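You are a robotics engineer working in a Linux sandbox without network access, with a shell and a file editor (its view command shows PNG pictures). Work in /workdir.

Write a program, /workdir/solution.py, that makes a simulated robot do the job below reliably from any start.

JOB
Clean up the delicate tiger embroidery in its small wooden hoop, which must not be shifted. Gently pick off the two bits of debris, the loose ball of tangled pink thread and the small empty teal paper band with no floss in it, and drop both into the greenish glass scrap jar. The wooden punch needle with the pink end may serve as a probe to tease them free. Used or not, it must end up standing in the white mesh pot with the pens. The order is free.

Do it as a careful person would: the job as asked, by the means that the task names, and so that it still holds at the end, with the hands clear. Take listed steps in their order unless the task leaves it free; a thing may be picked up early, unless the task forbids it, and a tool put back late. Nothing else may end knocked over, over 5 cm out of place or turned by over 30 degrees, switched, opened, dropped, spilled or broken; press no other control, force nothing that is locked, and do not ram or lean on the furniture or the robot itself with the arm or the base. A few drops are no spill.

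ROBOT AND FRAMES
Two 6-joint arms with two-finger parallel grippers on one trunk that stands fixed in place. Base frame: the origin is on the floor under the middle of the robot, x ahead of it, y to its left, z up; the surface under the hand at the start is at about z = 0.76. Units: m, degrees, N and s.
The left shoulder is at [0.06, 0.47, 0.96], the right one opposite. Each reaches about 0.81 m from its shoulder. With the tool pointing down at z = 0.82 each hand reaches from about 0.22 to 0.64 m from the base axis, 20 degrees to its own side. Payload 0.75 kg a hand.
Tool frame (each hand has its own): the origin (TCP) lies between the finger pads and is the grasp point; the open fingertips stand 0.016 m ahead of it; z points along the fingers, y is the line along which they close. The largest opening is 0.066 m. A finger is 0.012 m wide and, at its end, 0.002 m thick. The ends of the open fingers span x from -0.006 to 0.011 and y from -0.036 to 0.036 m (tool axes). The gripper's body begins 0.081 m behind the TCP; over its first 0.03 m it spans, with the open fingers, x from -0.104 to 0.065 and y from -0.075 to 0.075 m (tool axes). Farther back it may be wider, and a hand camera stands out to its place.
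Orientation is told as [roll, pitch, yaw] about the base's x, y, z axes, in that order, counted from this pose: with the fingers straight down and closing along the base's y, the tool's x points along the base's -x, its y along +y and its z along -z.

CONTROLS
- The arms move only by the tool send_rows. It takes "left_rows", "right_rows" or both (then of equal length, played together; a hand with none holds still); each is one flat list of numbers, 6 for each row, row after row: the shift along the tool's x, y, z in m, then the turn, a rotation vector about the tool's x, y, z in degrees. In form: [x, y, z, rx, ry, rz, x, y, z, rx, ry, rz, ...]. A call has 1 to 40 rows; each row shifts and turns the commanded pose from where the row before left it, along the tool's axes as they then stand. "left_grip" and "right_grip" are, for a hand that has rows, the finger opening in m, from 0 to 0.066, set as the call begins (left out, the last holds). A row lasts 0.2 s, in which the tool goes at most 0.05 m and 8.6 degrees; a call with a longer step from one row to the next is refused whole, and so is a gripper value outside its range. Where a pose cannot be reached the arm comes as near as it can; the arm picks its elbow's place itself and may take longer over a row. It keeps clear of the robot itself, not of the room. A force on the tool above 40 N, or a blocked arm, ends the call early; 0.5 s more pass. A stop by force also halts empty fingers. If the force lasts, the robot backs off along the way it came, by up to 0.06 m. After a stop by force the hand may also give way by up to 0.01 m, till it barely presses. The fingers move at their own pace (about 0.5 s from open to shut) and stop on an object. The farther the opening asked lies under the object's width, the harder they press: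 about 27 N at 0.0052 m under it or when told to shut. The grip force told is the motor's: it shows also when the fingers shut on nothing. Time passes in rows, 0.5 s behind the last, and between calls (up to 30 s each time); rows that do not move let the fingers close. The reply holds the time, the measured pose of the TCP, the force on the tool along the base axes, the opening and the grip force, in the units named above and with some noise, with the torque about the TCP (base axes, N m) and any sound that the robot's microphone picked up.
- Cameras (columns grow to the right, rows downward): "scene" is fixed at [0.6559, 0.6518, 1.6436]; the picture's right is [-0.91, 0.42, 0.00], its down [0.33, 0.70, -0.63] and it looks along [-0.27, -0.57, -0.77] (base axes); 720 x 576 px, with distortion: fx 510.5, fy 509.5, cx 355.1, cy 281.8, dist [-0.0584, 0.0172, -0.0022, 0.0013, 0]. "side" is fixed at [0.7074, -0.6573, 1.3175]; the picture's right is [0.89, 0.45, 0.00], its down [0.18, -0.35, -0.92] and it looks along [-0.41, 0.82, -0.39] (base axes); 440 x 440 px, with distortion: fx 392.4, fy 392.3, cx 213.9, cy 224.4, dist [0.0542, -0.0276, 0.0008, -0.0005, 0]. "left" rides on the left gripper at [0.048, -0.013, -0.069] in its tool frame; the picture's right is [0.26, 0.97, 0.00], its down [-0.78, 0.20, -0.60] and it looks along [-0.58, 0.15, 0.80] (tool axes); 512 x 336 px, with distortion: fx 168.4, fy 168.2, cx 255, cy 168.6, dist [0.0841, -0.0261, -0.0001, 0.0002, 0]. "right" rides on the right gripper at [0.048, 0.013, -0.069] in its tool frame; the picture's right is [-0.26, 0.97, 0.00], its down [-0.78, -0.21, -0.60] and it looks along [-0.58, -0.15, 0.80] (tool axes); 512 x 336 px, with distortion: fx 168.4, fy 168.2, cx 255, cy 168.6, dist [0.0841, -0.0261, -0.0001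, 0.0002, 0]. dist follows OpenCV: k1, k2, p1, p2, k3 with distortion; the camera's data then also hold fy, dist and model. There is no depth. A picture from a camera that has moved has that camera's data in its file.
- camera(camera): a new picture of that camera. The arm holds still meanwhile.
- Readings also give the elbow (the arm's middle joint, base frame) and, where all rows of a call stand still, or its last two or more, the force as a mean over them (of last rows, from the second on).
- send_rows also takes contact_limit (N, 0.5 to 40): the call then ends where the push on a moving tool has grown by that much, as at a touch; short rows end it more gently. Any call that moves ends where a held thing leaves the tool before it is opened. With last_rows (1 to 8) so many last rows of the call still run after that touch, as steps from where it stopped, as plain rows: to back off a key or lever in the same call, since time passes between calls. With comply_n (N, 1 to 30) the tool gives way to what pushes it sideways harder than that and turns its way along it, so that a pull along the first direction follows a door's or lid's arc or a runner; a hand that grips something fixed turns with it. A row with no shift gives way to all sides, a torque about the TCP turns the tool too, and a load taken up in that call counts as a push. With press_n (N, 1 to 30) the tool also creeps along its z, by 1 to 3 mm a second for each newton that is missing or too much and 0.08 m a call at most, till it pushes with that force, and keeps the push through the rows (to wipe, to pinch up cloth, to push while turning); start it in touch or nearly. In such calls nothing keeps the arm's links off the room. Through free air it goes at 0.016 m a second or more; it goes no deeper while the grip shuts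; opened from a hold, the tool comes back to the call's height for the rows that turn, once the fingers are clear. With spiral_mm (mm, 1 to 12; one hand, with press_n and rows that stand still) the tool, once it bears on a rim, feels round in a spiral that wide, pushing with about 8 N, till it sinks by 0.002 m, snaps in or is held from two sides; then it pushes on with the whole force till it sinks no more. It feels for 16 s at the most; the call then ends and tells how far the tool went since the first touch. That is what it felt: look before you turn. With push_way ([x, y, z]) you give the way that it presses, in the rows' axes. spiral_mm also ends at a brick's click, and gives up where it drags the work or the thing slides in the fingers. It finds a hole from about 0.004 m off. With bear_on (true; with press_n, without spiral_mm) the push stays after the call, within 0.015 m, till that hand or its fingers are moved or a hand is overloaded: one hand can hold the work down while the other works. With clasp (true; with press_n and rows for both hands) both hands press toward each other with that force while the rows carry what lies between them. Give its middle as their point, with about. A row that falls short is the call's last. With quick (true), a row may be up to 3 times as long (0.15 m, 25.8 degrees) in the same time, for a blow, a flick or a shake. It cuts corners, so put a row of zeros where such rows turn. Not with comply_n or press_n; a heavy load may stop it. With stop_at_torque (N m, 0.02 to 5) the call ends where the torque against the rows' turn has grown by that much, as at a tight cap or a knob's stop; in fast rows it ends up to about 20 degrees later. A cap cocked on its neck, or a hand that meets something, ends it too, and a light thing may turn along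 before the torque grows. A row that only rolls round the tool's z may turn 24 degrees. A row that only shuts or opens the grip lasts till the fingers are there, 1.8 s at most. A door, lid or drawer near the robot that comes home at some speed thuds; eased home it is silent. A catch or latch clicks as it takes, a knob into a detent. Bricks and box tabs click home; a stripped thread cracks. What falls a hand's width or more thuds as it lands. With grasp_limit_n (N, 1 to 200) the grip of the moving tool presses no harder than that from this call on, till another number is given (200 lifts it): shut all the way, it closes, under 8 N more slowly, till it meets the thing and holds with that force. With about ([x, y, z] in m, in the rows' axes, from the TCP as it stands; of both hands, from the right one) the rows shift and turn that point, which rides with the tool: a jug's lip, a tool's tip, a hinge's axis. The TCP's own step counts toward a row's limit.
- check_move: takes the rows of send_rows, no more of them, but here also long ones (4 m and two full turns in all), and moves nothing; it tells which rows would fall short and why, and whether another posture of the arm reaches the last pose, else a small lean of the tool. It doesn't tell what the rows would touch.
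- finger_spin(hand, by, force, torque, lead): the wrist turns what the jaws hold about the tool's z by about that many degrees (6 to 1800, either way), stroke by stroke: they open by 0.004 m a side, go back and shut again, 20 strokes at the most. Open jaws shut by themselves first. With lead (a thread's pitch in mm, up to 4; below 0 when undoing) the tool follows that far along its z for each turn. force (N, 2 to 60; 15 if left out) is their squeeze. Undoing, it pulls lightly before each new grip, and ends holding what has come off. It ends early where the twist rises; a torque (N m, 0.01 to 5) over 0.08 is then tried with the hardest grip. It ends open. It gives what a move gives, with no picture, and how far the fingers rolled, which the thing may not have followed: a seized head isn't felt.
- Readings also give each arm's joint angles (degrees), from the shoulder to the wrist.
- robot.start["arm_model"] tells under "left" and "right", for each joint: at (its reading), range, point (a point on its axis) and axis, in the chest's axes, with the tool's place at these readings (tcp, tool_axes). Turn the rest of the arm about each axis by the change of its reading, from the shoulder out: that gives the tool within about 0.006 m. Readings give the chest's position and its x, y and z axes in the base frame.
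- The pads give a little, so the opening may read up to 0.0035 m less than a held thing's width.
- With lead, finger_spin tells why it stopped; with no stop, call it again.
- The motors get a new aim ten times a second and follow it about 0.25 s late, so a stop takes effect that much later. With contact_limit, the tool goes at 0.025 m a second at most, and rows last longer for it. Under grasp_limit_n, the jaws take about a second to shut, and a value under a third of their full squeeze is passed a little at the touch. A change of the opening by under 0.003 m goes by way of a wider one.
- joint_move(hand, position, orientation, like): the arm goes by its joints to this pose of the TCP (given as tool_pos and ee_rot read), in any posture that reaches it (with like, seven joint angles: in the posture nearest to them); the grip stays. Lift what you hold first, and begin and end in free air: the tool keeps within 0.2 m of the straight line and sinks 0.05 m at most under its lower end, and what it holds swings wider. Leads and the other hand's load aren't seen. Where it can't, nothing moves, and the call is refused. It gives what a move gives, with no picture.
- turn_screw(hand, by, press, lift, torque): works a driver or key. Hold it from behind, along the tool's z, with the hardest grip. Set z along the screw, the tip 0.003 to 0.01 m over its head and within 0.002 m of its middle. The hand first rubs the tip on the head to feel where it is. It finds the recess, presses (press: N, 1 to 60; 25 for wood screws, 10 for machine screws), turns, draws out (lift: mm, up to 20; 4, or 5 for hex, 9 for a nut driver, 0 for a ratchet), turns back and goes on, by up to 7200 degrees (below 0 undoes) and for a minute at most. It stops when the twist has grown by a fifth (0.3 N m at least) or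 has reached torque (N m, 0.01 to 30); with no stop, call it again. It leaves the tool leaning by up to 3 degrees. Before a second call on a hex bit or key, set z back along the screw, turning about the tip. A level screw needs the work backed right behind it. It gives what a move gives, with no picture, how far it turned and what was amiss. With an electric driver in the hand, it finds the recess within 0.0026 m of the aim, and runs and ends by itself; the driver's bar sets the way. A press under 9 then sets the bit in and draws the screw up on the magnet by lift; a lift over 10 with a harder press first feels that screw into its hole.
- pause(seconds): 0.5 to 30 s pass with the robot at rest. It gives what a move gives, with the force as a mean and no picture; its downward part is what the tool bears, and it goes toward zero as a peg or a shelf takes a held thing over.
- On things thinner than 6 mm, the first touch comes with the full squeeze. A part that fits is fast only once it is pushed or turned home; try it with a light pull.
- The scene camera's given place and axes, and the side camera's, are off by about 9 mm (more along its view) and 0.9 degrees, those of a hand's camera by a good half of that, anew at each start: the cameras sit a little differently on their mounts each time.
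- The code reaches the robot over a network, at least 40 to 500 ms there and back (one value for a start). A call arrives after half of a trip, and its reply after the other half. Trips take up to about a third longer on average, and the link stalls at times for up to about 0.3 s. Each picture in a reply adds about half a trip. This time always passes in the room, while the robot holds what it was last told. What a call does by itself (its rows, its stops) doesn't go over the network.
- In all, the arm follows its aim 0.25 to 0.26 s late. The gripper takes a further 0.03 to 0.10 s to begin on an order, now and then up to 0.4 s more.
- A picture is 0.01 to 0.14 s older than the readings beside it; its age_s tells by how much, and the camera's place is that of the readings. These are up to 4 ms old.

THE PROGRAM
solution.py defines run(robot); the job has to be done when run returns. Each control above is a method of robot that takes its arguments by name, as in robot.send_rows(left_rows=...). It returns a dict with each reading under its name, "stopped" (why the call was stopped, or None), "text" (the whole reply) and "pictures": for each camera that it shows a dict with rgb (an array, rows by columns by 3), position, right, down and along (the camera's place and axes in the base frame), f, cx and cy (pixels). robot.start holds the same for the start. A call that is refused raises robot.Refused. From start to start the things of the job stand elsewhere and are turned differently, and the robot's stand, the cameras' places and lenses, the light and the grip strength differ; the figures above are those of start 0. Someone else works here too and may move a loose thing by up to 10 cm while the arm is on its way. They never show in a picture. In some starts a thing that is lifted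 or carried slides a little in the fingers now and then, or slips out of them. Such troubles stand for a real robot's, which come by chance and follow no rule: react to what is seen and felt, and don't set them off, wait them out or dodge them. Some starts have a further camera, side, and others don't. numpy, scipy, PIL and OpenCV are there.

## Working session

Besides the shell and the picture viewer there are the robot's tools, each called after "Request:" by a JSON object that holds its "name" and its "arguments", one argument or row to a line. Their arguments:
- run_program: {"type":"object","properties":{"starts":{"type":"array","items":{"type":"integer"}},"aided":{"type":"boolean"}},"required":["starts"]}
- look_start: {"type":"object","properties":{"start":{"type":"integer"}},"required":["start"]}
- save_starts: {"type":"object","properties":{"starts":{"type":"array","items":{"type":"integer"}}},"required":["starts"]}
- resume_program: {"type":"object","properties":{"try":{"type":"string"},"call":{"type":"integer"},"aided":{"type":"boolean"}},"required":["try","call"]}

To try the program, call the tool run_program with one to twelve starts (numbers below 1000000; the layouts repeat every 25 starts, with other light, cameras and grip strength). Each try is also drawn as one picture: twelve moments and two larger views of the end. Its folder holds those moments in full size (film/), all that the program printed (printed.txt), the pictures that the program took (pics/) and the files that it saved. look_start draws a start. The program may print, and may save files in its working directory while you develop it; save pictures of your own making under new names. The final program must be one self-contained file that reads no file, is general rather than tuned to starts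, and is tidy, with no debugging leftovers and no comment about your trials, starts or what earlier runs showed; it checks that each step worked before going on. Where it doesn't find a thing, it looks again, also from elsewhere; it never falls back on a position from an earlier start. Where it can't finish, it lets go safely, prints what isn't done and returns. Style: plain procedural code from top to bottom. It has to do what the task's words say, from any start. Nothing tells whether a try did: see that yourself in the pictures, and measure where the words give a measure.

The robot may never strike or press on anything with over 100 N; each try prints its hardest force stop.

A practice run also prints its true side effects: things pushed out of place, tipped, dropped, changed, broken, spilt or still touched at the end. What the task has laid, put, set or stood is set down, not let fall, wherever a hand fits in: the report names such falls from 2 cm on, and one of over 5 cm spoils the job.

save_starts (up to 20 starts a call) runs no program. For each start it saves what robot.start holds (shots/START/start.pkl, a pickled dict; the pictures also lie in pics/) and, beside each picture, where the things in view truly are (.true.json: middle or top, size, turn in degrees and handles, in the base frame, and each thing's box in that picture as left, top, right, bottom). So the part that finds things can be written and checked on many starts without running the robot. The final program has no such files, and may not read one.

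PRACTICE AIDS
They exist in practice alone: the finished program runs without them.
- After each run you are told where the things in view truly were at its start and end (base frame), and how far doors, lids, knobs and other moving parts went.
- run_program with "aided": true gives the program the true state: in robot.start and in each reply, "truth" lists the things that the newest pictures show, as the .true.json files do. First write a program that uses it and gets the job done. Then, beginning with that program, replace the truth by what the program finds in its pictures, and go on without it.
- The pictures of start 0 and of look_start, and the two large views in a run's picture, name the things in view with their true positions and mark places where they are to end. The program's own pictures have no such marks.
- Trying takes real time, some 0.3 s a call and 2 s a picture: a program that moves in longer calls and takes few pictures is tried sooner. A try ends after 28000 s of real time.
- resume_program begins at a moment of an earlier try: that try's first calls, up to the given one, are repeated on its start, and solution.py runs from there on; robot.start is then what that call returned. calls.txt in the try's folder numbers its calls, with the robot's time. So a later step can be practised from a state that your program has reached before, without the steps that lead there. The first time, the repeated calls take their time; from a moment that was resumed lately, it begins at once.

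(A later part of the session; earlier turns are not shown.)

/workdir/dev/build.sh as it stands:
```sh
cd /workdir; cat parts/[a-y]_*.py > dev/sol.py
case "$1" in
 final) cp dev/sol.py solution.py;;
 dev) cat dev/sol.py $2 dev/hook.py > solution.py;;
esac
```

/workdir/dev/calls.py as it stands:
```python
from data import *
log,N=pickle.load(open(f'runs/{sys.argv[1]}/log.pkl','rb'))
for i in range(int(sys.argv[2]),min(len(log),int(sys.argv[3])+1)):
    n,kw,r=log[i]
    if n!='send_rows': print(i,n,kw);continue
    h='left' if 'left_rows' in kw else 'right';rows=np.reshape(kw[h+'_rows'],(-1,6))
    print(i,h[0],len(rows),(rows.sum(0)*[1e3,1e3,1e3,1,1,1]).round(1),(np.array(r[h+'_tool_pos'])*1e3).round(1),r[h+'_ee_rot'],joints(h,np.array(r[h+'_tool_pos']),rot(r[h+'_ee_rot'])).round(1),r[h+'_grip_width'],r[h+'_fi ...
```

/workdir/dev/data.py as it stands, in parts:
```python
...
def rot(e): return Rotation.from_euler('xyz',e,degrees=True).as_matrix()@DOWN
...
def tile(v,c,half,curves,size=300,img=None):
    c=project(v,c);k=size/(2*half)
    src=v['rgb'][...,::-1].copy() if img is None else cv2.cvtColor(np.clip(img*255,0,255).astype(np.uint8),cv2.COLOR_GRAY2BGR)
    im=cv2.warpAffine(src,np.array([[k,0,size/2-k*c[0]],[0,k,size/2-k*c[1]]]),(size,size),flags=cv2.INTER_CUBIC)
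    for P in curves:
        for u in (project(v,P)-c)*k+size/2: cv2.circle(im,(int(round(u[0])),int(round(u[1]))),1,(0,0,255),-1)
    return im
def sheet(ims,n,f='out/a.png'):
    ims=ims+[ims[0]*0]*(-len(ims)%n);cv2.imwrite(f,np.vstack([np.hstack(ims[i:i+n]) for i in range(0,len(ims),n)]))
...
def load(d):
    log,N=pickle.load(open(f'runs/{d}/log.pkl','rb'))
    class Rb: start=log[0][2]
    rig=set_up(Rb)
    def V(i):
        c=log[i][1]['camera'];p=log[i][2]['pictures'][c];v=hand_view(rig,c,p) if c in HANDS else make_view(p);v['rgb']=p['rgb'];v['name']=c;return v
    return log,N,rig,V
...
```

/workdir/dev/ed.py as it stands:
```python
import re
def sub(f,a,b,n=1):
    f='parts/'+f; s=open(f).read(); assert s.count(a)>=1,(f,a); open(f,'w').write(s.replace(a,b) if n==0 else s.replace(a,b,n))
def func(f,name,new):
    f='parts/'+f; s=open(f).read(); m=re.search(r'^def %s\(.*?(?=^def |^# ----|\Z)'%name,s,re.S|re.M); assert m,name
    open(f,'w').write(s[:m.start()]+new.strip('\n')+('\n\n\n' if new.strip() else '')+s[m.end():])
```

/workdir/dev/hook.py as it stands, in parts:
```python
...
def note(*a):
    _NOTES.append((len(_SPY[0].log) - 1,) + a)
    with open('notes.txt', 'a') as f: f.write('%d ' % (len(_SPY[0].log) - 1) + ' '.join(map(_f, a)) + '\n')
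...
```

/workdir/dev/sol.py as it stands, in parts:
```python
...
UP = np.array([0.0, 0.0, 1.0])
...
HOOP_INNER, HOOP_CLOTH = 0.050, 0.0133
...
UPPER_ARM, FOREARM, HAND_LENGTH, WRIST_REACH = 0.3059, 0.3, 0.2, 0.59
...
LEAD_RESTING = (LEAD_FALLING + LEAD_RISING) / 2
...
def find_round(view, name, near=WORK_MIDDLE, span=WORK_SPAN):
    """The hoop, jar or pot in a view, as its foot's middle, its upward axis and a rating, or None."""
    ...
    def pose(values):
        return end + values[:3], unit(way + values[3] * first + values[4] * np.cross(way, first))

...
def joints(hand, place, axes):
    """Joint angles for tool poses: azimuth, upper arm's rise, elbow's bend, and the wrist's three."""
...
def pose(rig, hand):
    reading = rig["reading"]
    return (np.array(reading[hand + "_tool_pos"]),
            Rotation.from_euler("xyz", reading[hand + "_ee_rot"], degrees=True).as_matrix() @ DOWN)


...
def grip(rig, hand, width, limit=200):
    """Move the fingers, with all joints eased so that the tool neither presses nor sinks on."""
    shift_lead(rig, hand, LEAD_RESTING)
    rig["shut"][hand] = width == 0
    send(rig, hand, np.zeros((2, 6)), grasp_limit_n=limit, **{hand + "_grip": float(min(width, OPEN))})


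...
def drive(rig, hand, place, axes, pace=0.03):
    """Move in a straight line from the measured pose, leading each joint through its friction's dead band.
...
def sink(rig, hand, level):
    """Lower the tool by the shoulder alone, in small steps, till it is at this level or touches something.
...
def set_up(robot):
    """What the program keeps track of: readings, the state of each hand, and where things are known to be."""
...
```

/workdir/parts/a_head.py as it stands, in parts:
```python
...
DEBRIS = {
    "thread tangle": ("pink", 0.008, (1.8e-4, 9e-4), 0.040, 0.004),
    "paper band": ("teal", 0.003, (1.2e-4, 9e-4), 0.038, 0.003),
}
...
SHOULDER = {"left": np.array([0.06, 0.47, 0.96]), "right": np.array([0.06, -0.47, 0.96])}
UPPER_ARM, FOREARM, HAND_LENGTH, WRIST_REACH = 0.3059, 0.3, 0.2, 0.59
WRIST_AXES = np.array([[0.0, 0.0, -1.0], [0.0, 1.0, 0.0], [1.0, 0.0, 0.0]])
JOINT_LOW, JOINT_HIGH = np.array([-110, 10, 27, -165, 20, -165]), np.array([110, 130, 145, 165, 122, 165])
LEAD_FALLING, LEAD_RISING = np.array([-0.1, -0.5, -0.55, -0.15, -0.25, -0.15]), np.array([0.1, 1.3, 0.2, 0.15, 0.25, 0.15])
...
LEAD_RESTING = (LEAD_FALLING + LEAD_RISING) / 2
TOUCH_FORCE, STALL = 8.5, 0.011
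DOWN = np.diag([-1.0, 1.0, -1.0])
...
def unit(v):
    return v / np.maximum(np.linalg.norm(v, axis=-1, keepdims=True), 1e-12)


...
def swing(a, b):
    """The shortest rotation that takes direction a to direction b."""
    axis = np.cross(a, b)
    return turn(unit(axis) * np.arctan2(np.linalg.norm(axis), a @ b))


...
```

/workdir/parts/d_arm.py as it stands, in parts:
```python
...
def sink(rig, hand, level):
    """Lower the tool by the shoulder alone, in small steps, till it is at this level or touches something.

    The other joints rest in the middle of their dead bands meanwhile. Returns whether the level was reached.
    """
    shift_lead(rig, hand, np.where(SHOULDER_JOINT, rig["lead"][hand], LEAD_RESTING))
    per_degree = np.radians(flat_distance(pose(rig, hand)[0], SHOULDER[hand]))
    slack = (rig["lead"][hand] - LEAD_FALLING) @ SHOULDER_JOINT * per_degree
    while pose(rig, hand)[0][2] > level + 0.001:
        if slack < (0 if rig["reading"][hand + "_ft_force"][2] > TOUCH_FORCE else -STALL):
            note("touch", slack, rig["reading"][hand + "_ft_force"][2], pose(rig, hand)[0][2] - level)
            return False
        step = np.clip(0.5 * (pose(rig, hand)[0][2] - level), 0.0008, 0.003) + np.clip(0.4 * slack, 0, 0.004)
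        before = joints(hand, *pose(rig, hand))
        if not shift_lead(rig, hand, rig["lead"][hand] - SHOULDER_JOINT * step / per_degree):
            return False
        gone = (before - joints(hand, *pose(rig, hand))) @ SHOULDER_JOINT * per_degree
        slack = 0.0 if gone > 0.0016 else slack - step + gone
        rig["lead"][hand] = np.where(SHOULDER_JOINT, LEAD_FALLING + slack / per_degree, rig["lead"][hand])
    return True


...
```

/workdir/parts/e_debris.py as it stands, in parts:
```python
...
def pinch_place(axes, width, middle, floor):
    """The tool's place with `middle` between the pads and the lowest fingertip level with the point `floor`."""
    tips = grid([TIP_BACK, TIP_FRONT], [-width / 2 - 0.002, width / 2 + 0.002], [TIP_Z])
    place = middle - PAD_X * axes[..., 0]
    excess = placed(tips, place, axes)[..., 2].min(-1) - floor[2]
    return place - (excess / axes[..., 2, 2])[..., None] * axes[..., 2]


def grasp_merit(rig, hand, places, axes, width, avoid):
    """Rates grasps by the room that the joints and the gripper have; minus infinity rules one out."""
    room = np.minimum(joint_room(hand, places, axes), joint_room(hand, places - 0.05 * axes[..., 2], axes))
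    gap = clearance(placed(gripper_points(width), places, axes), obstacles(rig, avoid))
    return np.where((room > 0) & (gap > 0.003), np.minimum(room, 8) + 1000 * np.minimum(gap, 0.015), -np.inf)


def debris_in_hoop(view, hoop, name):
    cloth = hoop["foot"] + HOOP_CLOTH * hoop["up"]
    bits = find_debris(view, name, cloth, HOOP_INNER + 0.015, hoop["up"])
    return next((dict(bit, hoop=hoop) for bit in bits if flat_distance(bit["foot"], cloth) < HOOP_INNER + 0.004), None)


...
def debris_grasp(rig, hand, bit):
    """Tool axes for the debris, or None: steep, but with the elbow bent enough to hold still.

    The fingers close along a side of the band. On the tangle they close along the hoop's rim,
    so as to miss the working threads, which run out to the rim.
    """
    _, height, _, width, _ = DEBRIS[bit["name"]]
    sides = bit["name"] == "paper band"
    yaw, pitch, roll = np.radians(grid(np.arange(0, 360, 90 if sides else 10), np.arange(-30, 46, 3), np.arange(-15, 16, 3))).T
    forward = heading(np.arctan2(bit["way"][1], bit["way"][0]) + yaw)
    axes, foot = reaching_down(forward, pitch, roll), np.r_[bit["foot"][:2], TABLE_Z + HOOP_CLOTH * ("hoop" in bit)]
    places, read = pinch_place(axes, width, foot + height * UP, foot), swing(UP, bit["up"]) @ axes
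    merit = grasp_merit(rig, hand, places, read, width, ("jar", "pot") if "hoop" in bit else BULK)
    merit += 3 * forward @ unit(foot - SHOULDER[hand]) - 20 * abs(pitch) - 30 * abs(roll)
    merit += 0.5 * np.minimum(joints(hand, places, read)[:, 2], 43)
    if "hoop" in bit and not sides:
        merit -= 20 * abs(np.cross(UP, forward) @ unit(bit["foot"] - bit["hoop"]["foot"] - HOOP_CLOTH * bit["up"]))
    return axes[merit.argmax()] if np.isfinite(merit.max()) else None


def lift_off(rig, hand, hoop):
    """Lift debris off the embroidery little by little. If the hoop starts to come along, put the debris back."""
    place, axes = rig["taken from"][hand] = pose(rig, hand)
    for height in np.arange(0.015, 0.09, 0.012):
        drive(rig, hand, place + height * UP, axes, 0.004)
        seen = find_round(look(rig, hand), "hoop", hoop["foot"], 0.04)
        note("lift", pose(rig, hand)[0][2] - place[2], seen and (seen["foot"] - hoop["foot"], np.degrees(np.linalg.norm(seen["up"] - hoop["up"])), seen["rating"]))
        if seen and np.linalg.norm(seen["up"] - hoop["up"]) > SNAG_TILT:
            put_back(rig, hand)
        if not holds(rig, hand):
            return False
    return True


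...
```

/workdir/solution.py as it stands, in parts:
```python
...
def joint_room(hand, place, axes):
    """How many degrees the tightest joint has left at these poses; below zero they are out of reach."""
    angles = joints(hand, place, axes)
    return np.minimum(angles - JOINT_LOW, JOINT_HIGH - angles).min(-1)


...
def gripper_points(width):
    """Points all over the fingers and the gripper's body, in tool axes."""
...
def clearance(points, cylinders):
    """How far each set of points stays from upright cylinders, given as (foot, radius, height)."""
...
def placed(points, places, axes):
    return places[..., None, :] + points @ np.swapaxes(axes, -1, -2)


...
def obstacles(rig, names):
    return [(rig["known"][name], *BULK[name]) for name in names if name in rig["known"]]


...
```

```bash
cd /workdir && cat runs/034*/notes.txt | cut -c1-150
```

```text
2 p 0 0.0209 6.5 [0.6522 0.365 0.7964] (([0.653 0.37 0.782] 67 168) ([0.664 0.352 0.767] -90 0))
4 p 1 0.0216 1 [0.6515 0.3647 0.7957] 
6 p 2 0.0212 0.3 [0.6511 0.3648 0.7966] 
8 p 3 0.0234 1.5 [0.652 0.365 0.7986] 
10 p 4 0.0233 8.7 [0.6519 0.3647 0.7967] 
13 p 5 0.0233 7 [0.6519 0.3648 0.7964] (([0.653 0.37 0.783] 65 167) ([0.664 0.351 0.767] -90 0))
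```

```bash
cd /workdir && cat > dev/m1.py <<'E'
def run(robot):
    rig = set_up(robot); rig["lead"]["left"] = LEAD_RESTING
    def tr():
        r = robot.camera(camera="left")
        return [(t['centre'], t['yaw'], t['tilt']) for t in r['truth'] if t['name'] in ('thread tangle', 'tiger embroidery hoop') and t['centre'][0] > .6]
    def samp(tag):
        o = []
        for k in range(10):
            r = rig["reading"] = robot.pause(seconds=0.5); o.append('%.1f/%.1f' % (r['left_grip_width'] * 1e3, r['left_finger_force']))
        note(tag, rig["reading"]["left_tool_pos"][2], ' '.join(o), tr())
    samp('open')
    grip(rig, "left", 0.0, 6); samp('shut6')
    p, a = pose(rig, "left")
    drive(rig, "left", p + 0.012 * UP, a, 0.004); samp('up12')
    drive(rig, "left", p + 0.03 * UP, a, 0.004); samp('up30')
    for f in (2, 4, 10, 20):
        grip(rig, "left", 0.0, f); samp('shut%d' % f)
E
sh dev/build.sh dev dev/m1.py
```

```text
(no output)
```

Request:
{"name": "resume_program", "arguments": {
  "try": "031_start10",
  "call": 40,
  "aided": true
}}

```text
start 10: the program ran to its end; ended at 151 s after 99 calls; force stops 0; side effects: tangle pink is still touched; picture: runs/035_start10/film.png
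truly, at the start (base frame, m): thread tangle middle [0.654, 0.37, 0.781], turned 67.0 degrees; scrap jar middle [0.468, 0.221, 0.803], turned 10.0 degrees; empty skein band middle [0.646, 0.33, 0.775], turned -90.0 degrees; punch needle middle [0.414, 0.02, 0.769], turned -90.0 degrees; pen pot middle [0.35, -0.1, 0.809], turned -90.0 degrees; tiger embroidery hoop middle [0.664, 0.352, 0.767], turned -90.0 degrees; pen middle [0.343, -0.09, 0.823], turned 71.0 degrees; pen middle [0.35, -0.107, 0.823], turned -109.0 degrees; thread tangle middle [0.457, 0.234, 0.772], turned 10.0 degrees; thread tangle middle [0.485, 0.224, 0.772], turned 10.0 degrees; parked thread middle [0.645, 0.399, 0.773]; linen cloth middle [0.636, 0.384, 0.764]; parked thread middle [0.695, 0.331, 0.772]; practice hoop middle [0.59, -0.048, 0.765], turned -70.0 degrees; butter floss skein middle [0.692, 0.504, 0.766], turned -90.0 degrees; hoop thumb screw middle [0.721, 0.376, 0.769], turned to -0.0 degrees (shut -360.0, open 360.0)
truly, at the end (base frame, m): thread tangle middle [0.653, 0.37, 0.812], turned 60.0 degrees; scrap jar middle [0.468, 0.221, 0.803], turned 10.0 degrees; empty skein band middle [0.646, 0.33, 0.775], turned -90.0 degrees; punch needle middle [0.414, 0.02, 0.769], turned -90.0 degrees; pen pot middle [0.35, -0.1, 0.809], turned -90.0 degrees; tiger embroidery hoop middle [0.664, 0.351, 0.767], turned -90.0 degrees; parked thread middle [0.643, 0.385, 0.776]; parked thread middle [0.635, 0.385, 0.775]; parked thread middle [0.642, 0.397, 0.774]; parked thread middle [0.641, 0.396, 0.773]; parked thread middle [0.659, 0.397, 0.772]; linen cloth middle [0.636, 0.384, 0.764]; parked thread middle [0.604, 0.368, 0.771]; parked thread middle [0.695, 0.331, 0.772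]; parked thread middle [0.695, 0.318, 0.77]; hoop thumb screw middle [0.721, 0.375, 0.769], turned to -0.0 degrees (shut -360.0, open 360.0)
truly, parts that move: hoop thumb screw turns from -360 (shut) to 360 (open) degrees: -0 at the start, -0 to -0 on the way, -0 at the end
```

```bash
cd /workdir && cat runs/035*/notes.txt | cut -c1-250
```

```text
11 open 0.7978 40.1/0.0 40.1/0.0 40.1/0.0 40.1/0.2 40.1/0.2 40.1/0.0 40.1/0.0 40.1/0.1 40.1/0.0 40.1/0.0 (([0.654 0.37 0.781] 67 170) ([0.664 0.352 0.767] -90 0))
23 shut6 0.7956 19.4/3.6 17.8/4.5 17.8/3.9 17.8/4.8 17.8/4.1 17.8/3.8 17.8/3.8 17.8/4.6 17.8/3.4 17.8/4.4 (([0.653 0.37 0.781] 66 171) ([0.664 0.351 0.767] -90 0))
35 up12 0.8072 17.8/3.8 17.8/4.0 17.8/4.3 17.8/3.7 17.8/4.1 17.8/3.7 17.8/4.3 17.8/4.4 17.8/3.9 17.8/4.2 (([0.653 0.37 0.793] 66 171) ([0.664 0.351 0.767] -90 0))
47 up30 0.8257 17.8/3.5 17.8/3.6 17.8/4.1 17.8/4.4 17.8/4.8 17.8/4.0 17.8/4.1 17.8/3.1 17.8/3.4 17.8/3.7 (([0.652 0.371 0.812] 66 171) ([0.664 0.351 0.767] -90 0))
60 shut2 0.8245 17.8/4.2 17.8/3.8 17.8/3.5 17.8/3.5 17.8/3.7 17.8/4.1 17.8/4.5 17.8/3.8 17.8/4.1 17.8/4.2 (([0.652 0.371 0.81] 66 171) ([0.664 0.351 0.767] -90 0))
72 shut4 0.8259 17.8/3.9 17.8/4.5 17.8/4.1 17.8/4.0 17.8/3.4 17.8/3.8 17.8/3.9 17.8/4.0 17.8/3.6 17.8/3.9 (([0.652 0.371 0.812] 66 171) ([0.664 0.351 0.767] -90 0))
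84 shut10 0.8274 14.4/8.4 14.4/8.5 14.4/8.8 14.4/8.7 14.4/8.7 14.4/8.8 14.4/8.5 14.4/9.0 14.4/8.9 14.4/8.8 (([0.653 0.371 0.813] 66 171) ([0.664 0.351 0.767] -90 0))
96 shut20 0.8267 11.7/20.7 11.7/20.7 11.7/20.3 11.7/20.2 11.7/20.5 11.7/20.8 11.7/21.1 11.7/20.3 11.7/20.6 11.7/20.7 (([0.653 0.37 0.812] 60 170) ([0.664 0.351 0.767] -90 0))
```

```bash
cd /workdir && cat > dev/t7.py <<'E'
from data import *
log,N,rig,V=load(sys.argv[1]);ims=[]
for i in [i for i in range(len(log)) if log[i][0]=='camera' and log[i][1]['camera']=='left'][:8]:
    v=V(i);im=tile(v,np.array([.654,.37,.78]),70,[],500);cv2.putText(im,str(i),(3,14),0,.5,(0,0,255),1);ims.append(im)
    print(i,[(np.round(np.array(t['centre'])*1e3).astype(int).tolist(),t['top_z']) for t in log[i][2]['truth'] if t['name']=='parked thread'][:5])
sheet(ims[1:7],3)
E
python3 dev/t7.py 035_start10; python3 dev/calls.py 034_start10 12 16 | cut -c1-200; ls runs/035_start10 runs/035_start10/film
```

```text
11 [([643, 385, 776], 0.778), ([638, 387, 772], 0.779), ([642, 396, 773], 0.783), ([659, 397, 772], 0.774), ([645, 399, 773], 0.781)]
23 [([642, 384, 776], 0.779), ([635, 384, 775], 0.785), ([640, 396, 773], 0.782), ([642, 397, 774], 0.792), ([659, 397, 772], 0.774)]
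35 [([643, 385, 776], 0.779), ([635, 384, 776], 0.785), ([642, 397, 774], 0.791), ([640, 396, 773], 0.782), ([659, 397, 772], 0.774)]
47 [([643, 385, 776], 0.779), ([635, 384, 776], 0.785), ([642, 397, 774], 0.791), ([640, 396, 773], 0.782), ([659, 397, 772], 0.774)]
60 [([643, 385, 776], 0.779), ([635, 384, 776], 0.785), ([642, 397, 774], 0.791), ([640, 396, 773], 0.782), ([659, 397, 772], 0.774)]
72 [([643, 385, 776], 0.779), ([635, 384, 776], 0.785), ([642, 397, 774], 0.791), ([640, 396, 773], 0.782), ([659, 397, 772], 0.774)]
84 [([635, 384, 776], 0.785), ([642, 397, 774], 0.791), ([640, 396, 773], 0.782), ([659, 397, 772], 0.774), ([604, 368, 771], 0.774)]
96 [([643, 385, 776], 0.779), ([635, 385, 775], 0.785), ([642, 397, 774], 0.791), ([641, 396, 773], 0.782), ([659, 397, 772], 0.774)]
12 l 2 [0. 0. 0. 0. 0. 0.] [651.9 364.8 796.4] [9.9, -0.2, -68.9] [-11.8  22.2  38.1   5.7  65.7  55.1] 0.0233 7.0 [-9.6, 2.2, 0.6] 
13 camera {'camera': 'left'}
14 l 2 [0. 0. 0. 0. 0. 0.] [652.2 364.7 796. ] [10.0, -0.3, -68.9] [-11.8  22.2  38.3   5.7  65.5  55.1] 0.0357 0.1 [15.1, -2.7, 0.8] 
15 l 2 [0. 0. 0. 0. 0. 0.] [652.7 364.9 797.4] [10.0, -0.3, -68.9] [-11.8  22.2  38.    5.7  65.8  55.2] 0.0259 0.5 [5.9, -1.4, -0.1] stopped in row 1: the simulation cannot go on; the commanded pose 
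runs/035_start10:
calls.txt
film
film.png
log.pkl
notes.txt
pics
printed.txt
solution.py

runs/035_start10/film:
00_52s.png
01_59s.png
02_64s.png
03_75s.png
04_85s.png
05_91s.png
06_101s.png
07_108s.png
08_120s.png
09_135s.png
10_143s.png
11_151s.png
```

View /workdir/out/a.png

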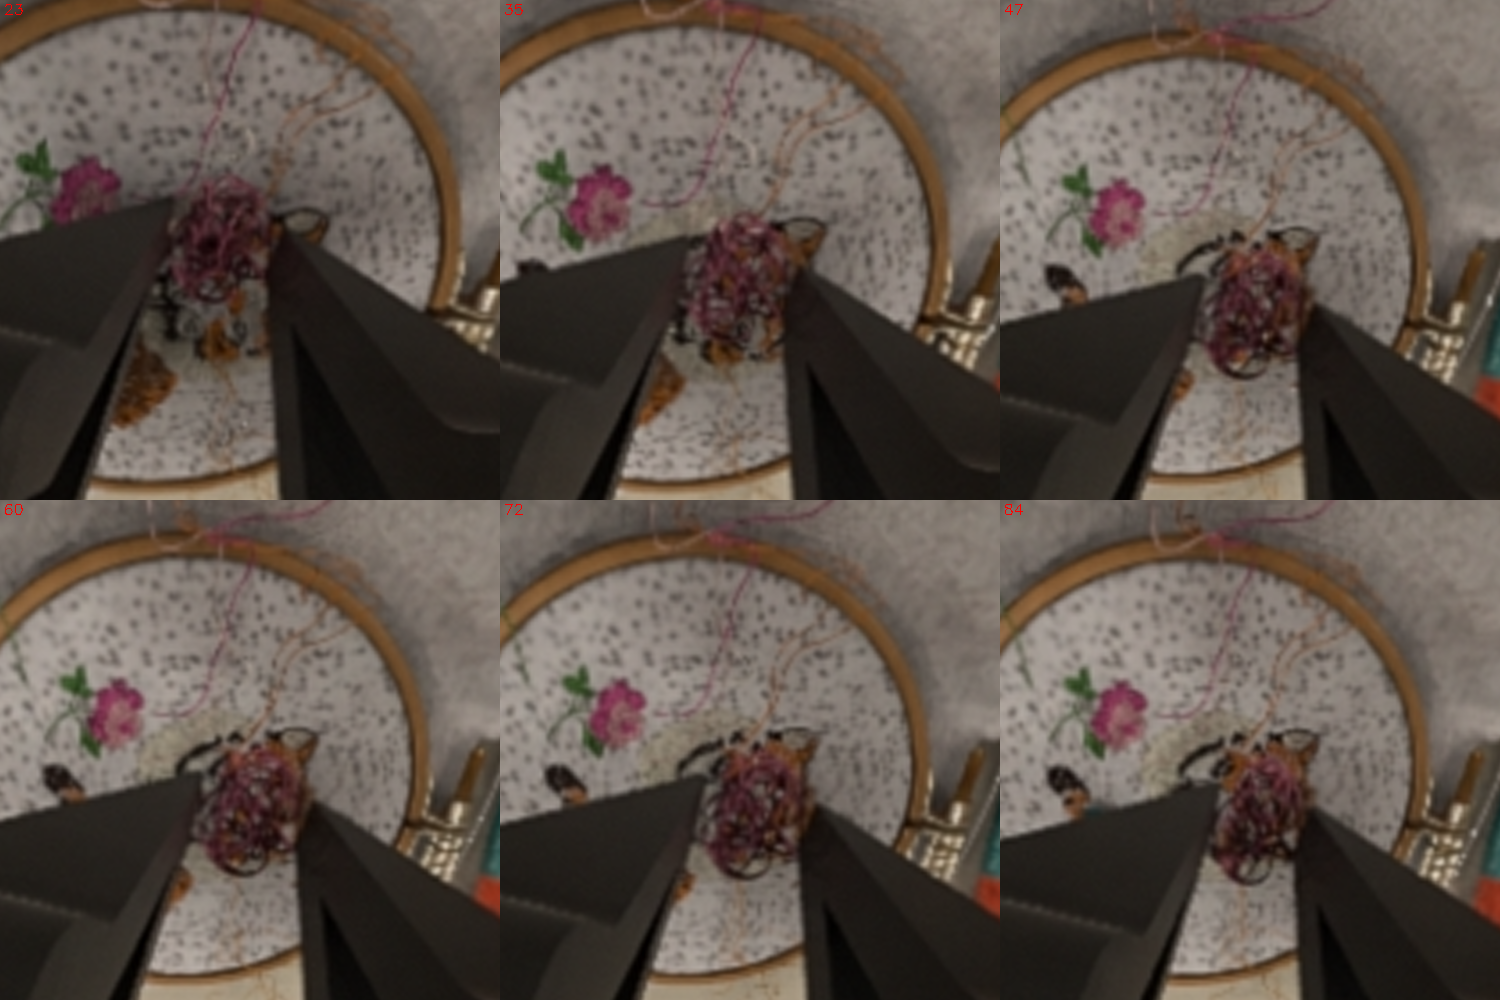

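```bash
cd /workdir && cat > dev/t8.py <<'E'
from data import *
for d in sorted(glob.glob('runs/03[01]*/log.pkl')):
    log,N=pickle.load(open(d,'rb'))
    f=max(r.get('left_finger_force',0) for n,kw,r in log)
    sh=[n[0] for n in N if n[1]=='shut']
    if not sh: continue
    i=sh[0]
    class Rb: start=log[0][2]
    rig=set_up(Rb)
    print(d[5:-8],'max force',f,'pinch time %.2f'%(log[i][2]['time']-log[i-1][2]['time']),log[i][2]['left_grip_width'],log[i][2]['left_finger_force'],log[i][2]['left_tool_pos'],log[i][2]['left_ee_rot'],(rig['mount']['left'][0]*1e3).round(1))
E
python3 dev/t8.py
cat > dev/m1.py <<'E'
def run(robot):
    rig = set_up(robot); rig["lead"]["left"] = LEAD_RESTING
    def tr():
        r = robot.camera(camera="left")
        return [(t['centre'], t.get('top_z')) for t in r['truth'] if t['name'] in ('thread tangle', 'tiger embroidery hoop', 'parked thread') and t['centre'][0] > .62 and t['centre'][1] > .34]
    z = pose(rig, "left")[0][2]; note(z, tr())
    for k in range(8):
        f = sink(rig, "left", z - 0.0015 * (k + 1)); note(k, f, pose(rig, "left")[0][2] - z, rig["reading"]["left_ft_force"], tr())
        if not f: break
E
sh dev/build.sh dev dev/m1.py
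```

```text
030_start10 max force 24.4 pinch time 3.50 0.0001 11.5 [0.6522, 0.3651, 0.8037] [10.5, -0.6, -71.8] [ 48.  -11.4 -73.3]
030_start11 max force 6.8 pinch time 3.00 0.0185 4.0 [0.6521, 0.3648, 0.7925] [8.7, 4.0, -75.4] [ 41.7 -10.4 -63.9]
030_start12 max force 21.6 pinch time 2.20 0.0224 4.9 [0.651, 0.3652, 0.7959] [11.7, 4.5, -75.0] [ 49.9  -9.6 -76.1]
030_start13 max force 25.5 pinch time 2.30 0.0211 4.9 [0.6518, 0.3641, 0.7987] [10.6, -2.6, -73.7] [ 52.3 -15.5 -68.9]
030_start14 max force 33.7 pinch time 2.80 0.0194 2.6 [0.6517, 0.3666, 0.7998] [8.8, -1.4, -74.8] [ 51.5 -10.9 -69.8]
030_start9 max force 33.4 pinch time 3.00 0.0168 10.1 [0.6532, 0.3652, 0.8014] [10.6, -2.4, -73.1] [ 45.7 -20.  -61. ]
031_start11 max force 31.4 pinch time 2.50 0.0193 3.1 [0.6519, 0.3649, 0.7974] [9.6, 1.7, -67.8] [ 41.7 -10.4 -63.9]
031_start15 max force 31.3 pinch time 2.80 0.019 3.3 [0.6514, 0.3663, 0.7971] [8.2, 1.8, -75.2] [ 49.9 -12.8 -83.3]
031_start16 max force 33.4 pinch time 3.20 0.019 6.3 [0.6545, 0.365, 0.7949] [9.4, 2.5, -73.4] [ 48.2 -10.6 -70.1]
031_start18 max force 33.5 pinch time 2.90 0.0187 3.3 [0.653, 0.3625, 0.7943] [11.3, 4.7, -75.1] [ 53.  -14.4 -80. ]
031_start19 max force 33.5 pinch time 2.80 0.0192 3.6 [0.6511, 0.3656, 0.7953] [8.5, 0.5, -71.7] [ 52.5 -15.8 -77.4]
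```

Request:
{"name": "resume_program", "arguments": {
  "try": "031_start10",
  "call": 40,
  "aided": true
}}

```text
start 10: the program ran to its end; ended at 69 s after 25 calls; force stops 0; side effects: hoop is still touched; picture: runs/036_start10/film.png
truly, at the start (base frame, m): thread tangle middle [0.654, 0.37, 0.781], turned 67.0 degrees; scrap jar middle [0.468, 0.221, 0.803], turned 10.0 degrees; empty skein band middle [0.646, 0.33, 0.775], turned -90.0 degrees; punch needle middle [0.414, 0.02, 0.769], turned -90.0 degrees; pen pot middle [0.35, -0.1, 0.809], turned -90.0 degrees; tiger embroidery hoop middle [0.664, 0.352, 0.767], turned -90.0 degrees; pen middle [0.343, -0.09, 0.823], turned 71.0 degrees; pen middle [0.35, -0.107, 0.823], turned -109.0 degrees; thread tangle middle [0.457, 0.234, 0.772], turned 10.0 degrees; thread tangle middle [0.485, 0.224, 0.772], turned 10.0 degrees; parked thread middle [0.645, 0.399, 0.773]; linen cloth middle [0.636, 0.384, 0.764]; parked thread middle [0.695, 0.331, 0.772]; practice hoop middle [0.59, -0.048, 0.765], turned -70.0 degrees; butter floss skein middle [0.692, 0.504, 0.766], turned -90.0 degrees; hoop thumb screw middle [0.721, 0.376, 0.769], turned to -0.0 degrees (shut -360.0, open 360.0)
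truly, at the end (base frame, m): thread tangle middle [0.654, 0.37, 0.781], turned 67.0 degrees; scrap jar middle [0.468, 0.221, 0.803], turned 10.0 degrees; empty skein band middle [0.646, 0.33, 0.775], turned -90.0 degrees; punch needle middle [0.414, 0.02, 0.769], turned -90.0 degrees; pen pot middle [0.35, -0.1, 0.809], turned -90.0 degrees; tiger embroidery hoop middle [0.664, 0.352, 0.767], turned -90.0 degrees; parked thread middle [0.643, 0.385, 0.776]; parked thread middle [0.639, 0.387, 0.772]; linen cloth middle [0.636, 0.384, 0.764]; parked thread middle [0.642, 0.396, 0.773]; parked thread middle [0.659, 0.397, 0.772]; parked thread middle [0.645, 0.399, 0.773]; parked thread middle [0.604, 0.368, 0.771]; parked thread middle [0.695, 0.331, 0.772]; parked thread middle [0.694, 0.317, 0.77]; hoop thumb screw middle [0.721, 0.376, 0.769], turned to -0.0 degrees (shut -360.0, open 360.0)
truly, parts that move: hoop thumb screw turns from -360 (shut) to 360 (open) degrees: -0 at the start, -0 to -0 on the way, -0 at the end
```

```bash
cd /workdir && cat runs/036*/notes.txt | cut -c1-330
```

```text
1 0.798 (([0.654 0.37 0.781] None) ([0.664 0.352 0.767] None) ([0.643 0.385 0.776] 0.778) ([0.638 0.387 0.772] 0.779) ([0.642 0.396 0.773] 0.783) ([0.659 0.397 0.772] 0.774) ([0.645 0.399 0.773] 0.781))
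3 0 True -0.0006 [7 -1.3 3.1] (([0.654 0.37 0.781] None) ([0.664 0.352 0.767] None) ([0.643 0.385 0.776] 0.778) ([0.638 0.387 0.772] 0.779) ([0.642 0.396 0.773] 0.783) ([0.659 0.397 0.772] 0.774) ([0.645 0.399 0.773] 0.781))
7 1 True -0.0027 [6.7 -2.5 3.4] (([0.654 0.37 0.781] None) ([0.664 0.352 0.767] None) ([0.643 0.385 0.776] 0.778) ([0.638 0.387 0.772] 0.779) ([0.642 0.396 0.773] 0.783) ([0.659 0.397 0.772] 0.774) ([0.645 0.399 0.773] 0.781))
12 2 True -0.0054 [-24.3 4.7 2.7] (([0.654 0.37 0.781] None) ([0.664 0.352 0.767] None) ([0.643 0.385 0.776] 0.778) ([0.638 0.387 0.772] 0.779) ([0.642 0.396 0.773] 0.783) ([0.659 0.397 0.772] 0.774) ([0.645 0.399 0.773] 0.781))
13 3 True -0.0054 [-24.3 4.7 2.7] (([0.654 0.37 0.781] None) ([0.664 0.352 0.767] None) ([0.643 0.385 0.776] 0.778) ([0.638 0.387 0.772] 0.779) ([0.642 0.396 0.773] 0.783) ([0.659 0.397 0.772] 0.774) ([0.645 0.399 0.773] 0.781))
16 4 True -0.0072 [-23.1 6.1 2.9] (([0.654 0.37 0.781] None) ([0.664 0.352 0.767] None) ([0.643 0.385 0.776] 0.778) ([0.638 0.387 0.772] 0.779) ([0.642 0.396 0.773] 0.783) ([0.659 0.397 0.772] 0.774) ([0.645 0.399 0.773] 0.781))
21 touch -0.002806 9.3 0.0012
22 5 False -0.0078 [8.8 -1.9 9.3] (([0.654 0.37 0.781] None) ([0.664 0.352 0.767] None) ([0.643 0.385 0.776] 0.778) ([0.639 0.387 0.772] 0.779) ([0.642 0.396 0.773] 0.783) ([0.659 0.397 0.772] 0.774) ([0.645 0.399 0.773] 0.781))
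```

```bash
cd /workdir && cat > dev/t9.py <<'E'
from data import *
A=[]
for d in sorted(glob.glob('runs/03[01]*/log.pkl')):
    log,N=pickle.load(open(d,'rb'))
    for n,kw,r in log:
        if n=='send_rows':
            h='left' if 'left_rows' in kw else 'right'
            A.append((joints(h,np.array(r[h+'_tool_pos']),rot(r[h+'_ee_rot']))[2],np.linalg.norm(r[h+'_ft_force'])))
A=np.array(A)
for lo in (26,28,30,32,35,38,42,50,60):
    hi={26:28,28:30,30:32,32:35,35:38,38:42,42:50,50:60,60:150}[lo];m=(A[:,0]>=lo)&(A[:,0]<hi);print(lo,m.sum(),np.sort(A[m,1])[-5:].round(0))
for w in(.59,.587,.585,.583,.58): print(w,np.degrees(np.arccos((w*w-UPPER_ARM**2-FOREARM**2)/2/UPPER_ARM/FOREARM)))
E
python3 dev/t9.py
```

```text
26 352 [36. 37. 37. 37. 39.]
28 80 [31. 33. 33. 34. 39.]
30 84 [32. 34. 34. 34. 38.]
32 86 [30. 30. 31. 33. 33.]
35 129 [30. 30. 31. 33. 34.]
38 320 [33. 33. 33. 33. 33.]
42 167 [29. 29. 29. 30. 31.]
50 219 [26. 26. 27. 27. 28.]
60 685 [23. 23. 23. 24. 25.]
0.59 26.311221028441825
0.587 28.698190777677848
0.585 30.18684527652562
0.583 31.607012302428924
0.58 33.62772945789882
```

```bash
cd /workdir && grep -h " stage \| plan " runs/031_start1[1589]/notes.txt | cut -c1-200 | head -12; cat > /tmp/e3.py <<'E'
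import sys; sys.path.insert(0,'dev')
from ed import *
sub('a_head.py','0.3059, 0.3, 0.2, 0.59','0.3059, 0.3, 0.2, 0.583')
sub('a_head.py','[-110, 10, 27,','[-110, 10, 32,')
sub('a_head.py','0.040, 0.004),','0.038, 0.0025),')
sub('a_head.py','TOUCH_FORCE, STALL = 8.5, 0.011','TOUCH_FORCE, STALL = 8.5, 0.02')
sub('d_arm.py','slack < (0 if rig','slack < (-0.002 if rig')
sub('e_debris.py','np.minimum(room, 8) +','np.minimum(room, 5) +')
sub('e_debris.py','- 20 * abs(pitch) - 30 * abs(roll)','- 10 * abs(pitch) - 45 * abs(roll)')
sub('e_debris.py','''        drive(rig, hand, place + height * UP, axes, 0.004)''','''        drive(rig, hand, place + height * (UP + 0.17 * unit(SHOULDER[hand] - place)), axes, 0.004)''')
E
python3 /tmp/e3.py; sh dev/build.sh; cat > dev/t10.py <<'E'
from data import *
for d in ('031_start10','031_start11','031_start15','031_start16','031_start18','031_start19','030_start9','030_start13'):
    log,N,rig,V=load(d);rig['known']={'jar':np.array([.45,.25,.76]),'pot':np.array([.35,-.1,.76])}
    i=[k for k in range(20) if log[k][0]=='camera' and log[k][1]['camera']=='left'][0];v=V(i)
    hoop=find_round(v,'hoop',np.array([.66,.352,.76]),.15);o=[]
    for name in DEBRIS:
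        bit=debris_in_hoop(v,hoop,name);ax=debris_grasp(rig,'left',bit);f=np.r_[bit['foot'][:2],.773]
        p=pinch_place(ax,.038,f+.008*UP,f)
        o.append('yaw %.0f pitch %.0f roll %.0f J %s'%(np.degrees(np.arctan2(-ax[0,1],ax[1,1])),np.degrees(np.arcsin(-ax[2,0])),np.degrees(np.arcsin(ax[2,1])),joints('left',p,swing(UP,bit['up'])@ax).round(0)))
    print(d,*o)
E
python3 dev/t10.py
```

```text
162 plan (0.008563 [0.009 -0.012 0.012] 0.004905 0.007509 [-30 6] 19.05)
171 stage [0.125 0.105 0.05] 0.1236 0.01127 [0.006 0.0035 0.124] [-73.62 41.01 64.23 104.9 45.42 -116.9]
178 stage [0.105 0.05] 0.1083 0.001613 [0.0103 -0.0069 0.1076] [-74.33 37.26 62.7 110.5 48.28 -121.7]
185 stage [0.05] 0.04604 0.00157 [0.0046 -0.0009 0.0458] [-74.78 32.13 65.49 115.4 51.49 -130.3]
169 plan (0.007791 [0.009 -0.012 0.012] 0.004905 0.004906 [-30 6] 16.54)
178 stage [0.125 0.105 0.05] 0.127 0.01471 [0.0161 -0.0206 0.1251] [-73.7 38.79 63.23 110.6 47.5 -121.6]
185 stage [0.105 0.05] 0.1032 0.00269 [0.0076 -0.0072 0.1027] [-72.95 39.46 64.03 103.1 43.43 -115.2]
192 stage [0.05] 0.05293 0.003139 [0.0077 -0.0038 0.0523] [-73.14 35.04 67.19 111 46.5 -126.5]
167 plan (0.006325 [0.015 -0.006 0.012] 0.003849 0.005037 [-20 6] 13.41)
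176 stage [0.125 0.105 0.05] 0.1252 0.01575 [0.0207 -0.0032 0.1237] [-75.11 35.33 54.2 97.74 55.5 -110.2]
183 stage [0.105 0.05] 0.1038 0.002498 [0.01 -0.0029 0.1033] [-76.92 32.93 54.6 100 58.24 -110.7]
190 stage [0.05] 0.05089 0.002163 [0.0071 -0.002 0.0504] [-77.42 27.94 56.23 104.1 59.86 -117.7]
031_start10 yaw -69 pitch 24 roll 0 J [ -2.  22.  43. -27.  61.  78.] yaw 18 pitch 15 roll 0 J [-16.  25.  45.   9.  56. -38.]
031_start11 yaw -67 pitch 24 roll -0 J [ -3.  23.  43. -22.  63.  73.] yaw 21 pitch 15 roll -0 J [-17.  23.  42.  12.  62. -42.]
031_start15 yaw -75 pitch 36 roll 0 J [  2.  21.  43. -38.  65.  92.] yaw 19 pitch 15 roll -0 J [-16.  24.  44.  10.  60. -40.]
031_start16 yaw -73 pitch 30 roll 0 J [ -0.  22.  42. -31.  64.  85.] yaw 18 pitch 15 roll -0 J [-17.  24.  44.  11.  59. -40.]
031_start18 yaw -75 pitch 33 roll -0 J [  0.  21.  42. -33.  63.  89.] yaw 17 pitch 15 roll -0 J [-17.  24.  45.  14.  58. -40.]
031_start19 yaw -72 pitch 30 roll -0 J [  0.  22.  43. -33.  64.  85.] yaw 24 pitch 15 roll -0 J [-16.  23.  42.  10.  61. -44.]
030_start9 yaw -63 pitch 21 roll 0 J [ -3.  23.  45. -26.  58.  72.] yaw 27 pitch 15 roll -0 J [-16.  23.  42.   9.  57. -47.]
030_start13 yaw -64 pitch 21 roll -0 J [ -3.  23.  44. -25.  59.  72.] yaw 23 pitch 15 roll 0 J [-16.  24.  44.   8.  57. -43.]
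```

```bash
cd /workdir && cat > /tmp/e4.py <<'E'
import sys; sys.path.insert(0,'dev')
from ed import *
sub('e_debris.py','- 10 * abs(pitch) - 45 * abs(roll)','- 30 * pitch ** 2 - 50 * abs(roll)')
sub('e_debris.py','''        merit -= 20 * abs(np.cross(UP, forward) @ unit(bit["foot"] - bit["hoop"]["foot"] - HOOP_CLOTH * bit["up"]))''','''        merit -= 70 * (np.cross(UP, forward) @ unit(bit["foot"] - bit["hoop"]["foot"] - HOOP_CLOTH * bit["up"])) ** 2''')
sub('e_debris.py','90 if sides else 10','90 if sides else 6')
sub('e_debris.py','np.arange(-30, 46, 3), np.arange(-15, 16, 3)','np.arange(-30, 46, 3), np.arange(-12, 13, 2)')
sub('e_debris.py','[:, 2], 43)','[:, 2], 41)')
E
python3 /tmp/e4.py; sh dev/build.sh; time python3 dev/t10.py
```

```text
031_start10 yaw -67 pitch 18 roll -0 J [ -4.  21.  40. -19.  64.  70.] yaw 18 pitch 12 roll 0 J [-16.  23.  41.   6.  61. -36.]
031_start11 yaw -61 pitch 18 roll -0 J [ -5.  23.  41. -14.  64.  62.] yaw 21 pitch 15 roll -0 J [-17.  23.  42.  12.  62. -42.]
031_start15 yaw -69 pitch 21 roll 0 J [ -3.  21.  39. -21.  66.  73.] yaw 19 pitch 12 roll -0 J [-16.  22.  39.   8.  65. -38.]
031_start16 yaw -67 pitch 21 roll 0 J [ -4.  22.  41. -19.  64.  71.] yaw 18 pitch 12 roll 0 J [-16.  22.  39.   9.  64. -38.]
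031_start18 yaw -69 pitch 21 roll 0 J [ -4.  22.  40. -18.  63.  72.] yaw 17 pitch 12 roll 0 J [-16.  22.  40.  11.  62. -37.]
031_start19 yaw -68 pitch 21 roll -0 J [ -3.  21.  40. -22.  65.  73.] yaw 24 pitch 15 roll -0 J [-16.  23.  42.  10.  61. -44.]
030_start9 yaw -67 pitch 18 roll -0 J [ -4.  21.  40. -22.  63.  72.] yaw 27 pitch 15 roll -0 J [-16.  23.  42.   9.  57. -47.]
030_start13 yaw -66 pitch 18 roll -0 J [ -4.  22.  40. -21.  63.  70.] yaw 23 pitch 12 roll -0 J [-16.  22.  39.   5.  61. -41.]
real	0m42.374s
user	0m19.244s
sys	0m25.043s
```

```bash
cd /workdir && cat > /tmp/e5.py <<'E'
import sys; sys.path.insert(0,'dev')
from ed import *
sub('e_debris.py','90 if sides else 6','90 if sides else 8')
sub('e_debris.py','np.arange(-12, 13, 2)','np.arange(-12, 13, 3)')
func('e_debris.py','grasp_merit','''
def grasp_merit(rig, hand, places, axes, width, avoid):
    """Rates grasps by the room that the joints and the gripper have; minus infinity rules one out."""
    room = np.minimum(joint_room(hand, places, axes), joint_room(hand, places - 0.05 * axes[:, 2 - 0 * 0].T.T * 0 - 0.05 * axes[..., 2], axes))
    gap, fit = np.zeros(len(places)), room > 0
    gap[fit] = clearance(placed(gripper_points(width), places[fit], axes[fit]), obstacles(rig, avoid))
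    return np.where(gap > 0.003, np.minimum(room, 5) + 1000 * np.minimum(gap, 0.015), -np.inf)
'''.replace(" - 0.05 * axes[:, 2 - 0 * 0].T.T * 0",""))
E
python3 /tmp/e5.py; sh dev/build.sh dev; grep -n -A6 "^def grasp_merit" solution.py; time python3 dev/t10.py | tail -3
```

```text
742:def grasp_merit(rig, hand, places, axes, width, avoid):
743-    """Rates grasps by the room that the joints and the gripper have; minus infinity rules one out."""
744-    room = np.minimum(joint_room(hand, places, axes), joint_room(hand, places - 0.05 * axes[..., 2], axes))
745-    gap, fit = np.zeros(len(places)), room > 0
746-    gap[fit] = clearance(placed(gripper_points(width), places[fit], axes[fit]), obstacles(rig, avoid))
747-    return np.where(gap > 0.003, np.minimum(room, 5) + 1000 * np.minimum(gap, 0.015), -np.inf)
748-
031_start19 yaw -68 pitch 21 roll -0 J [ -3.  21.  40. -22.  65.  73.] yaw 24 pitch 15 roll -0 J [-16.  23.  42.  10.  61. -44.]
030_start9 yaw -65 pitch 18 roll 0 J [ -4.  22.  41. -22.  62.  70.] yaw 27 pitch 15 roll -0 J [-16.  23.  42.   9.  57. -47.]
030_start13 yaw -68 pitch 18 roll -0 J [ -4.  21.  39. -21.  64.  72.] yaw 23 pitch 12 roll -0 J [-16.  22.  39.   5.  61. -41.]
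real	0m13.781s
user	0m8.863s
sys	0m6.787s
```

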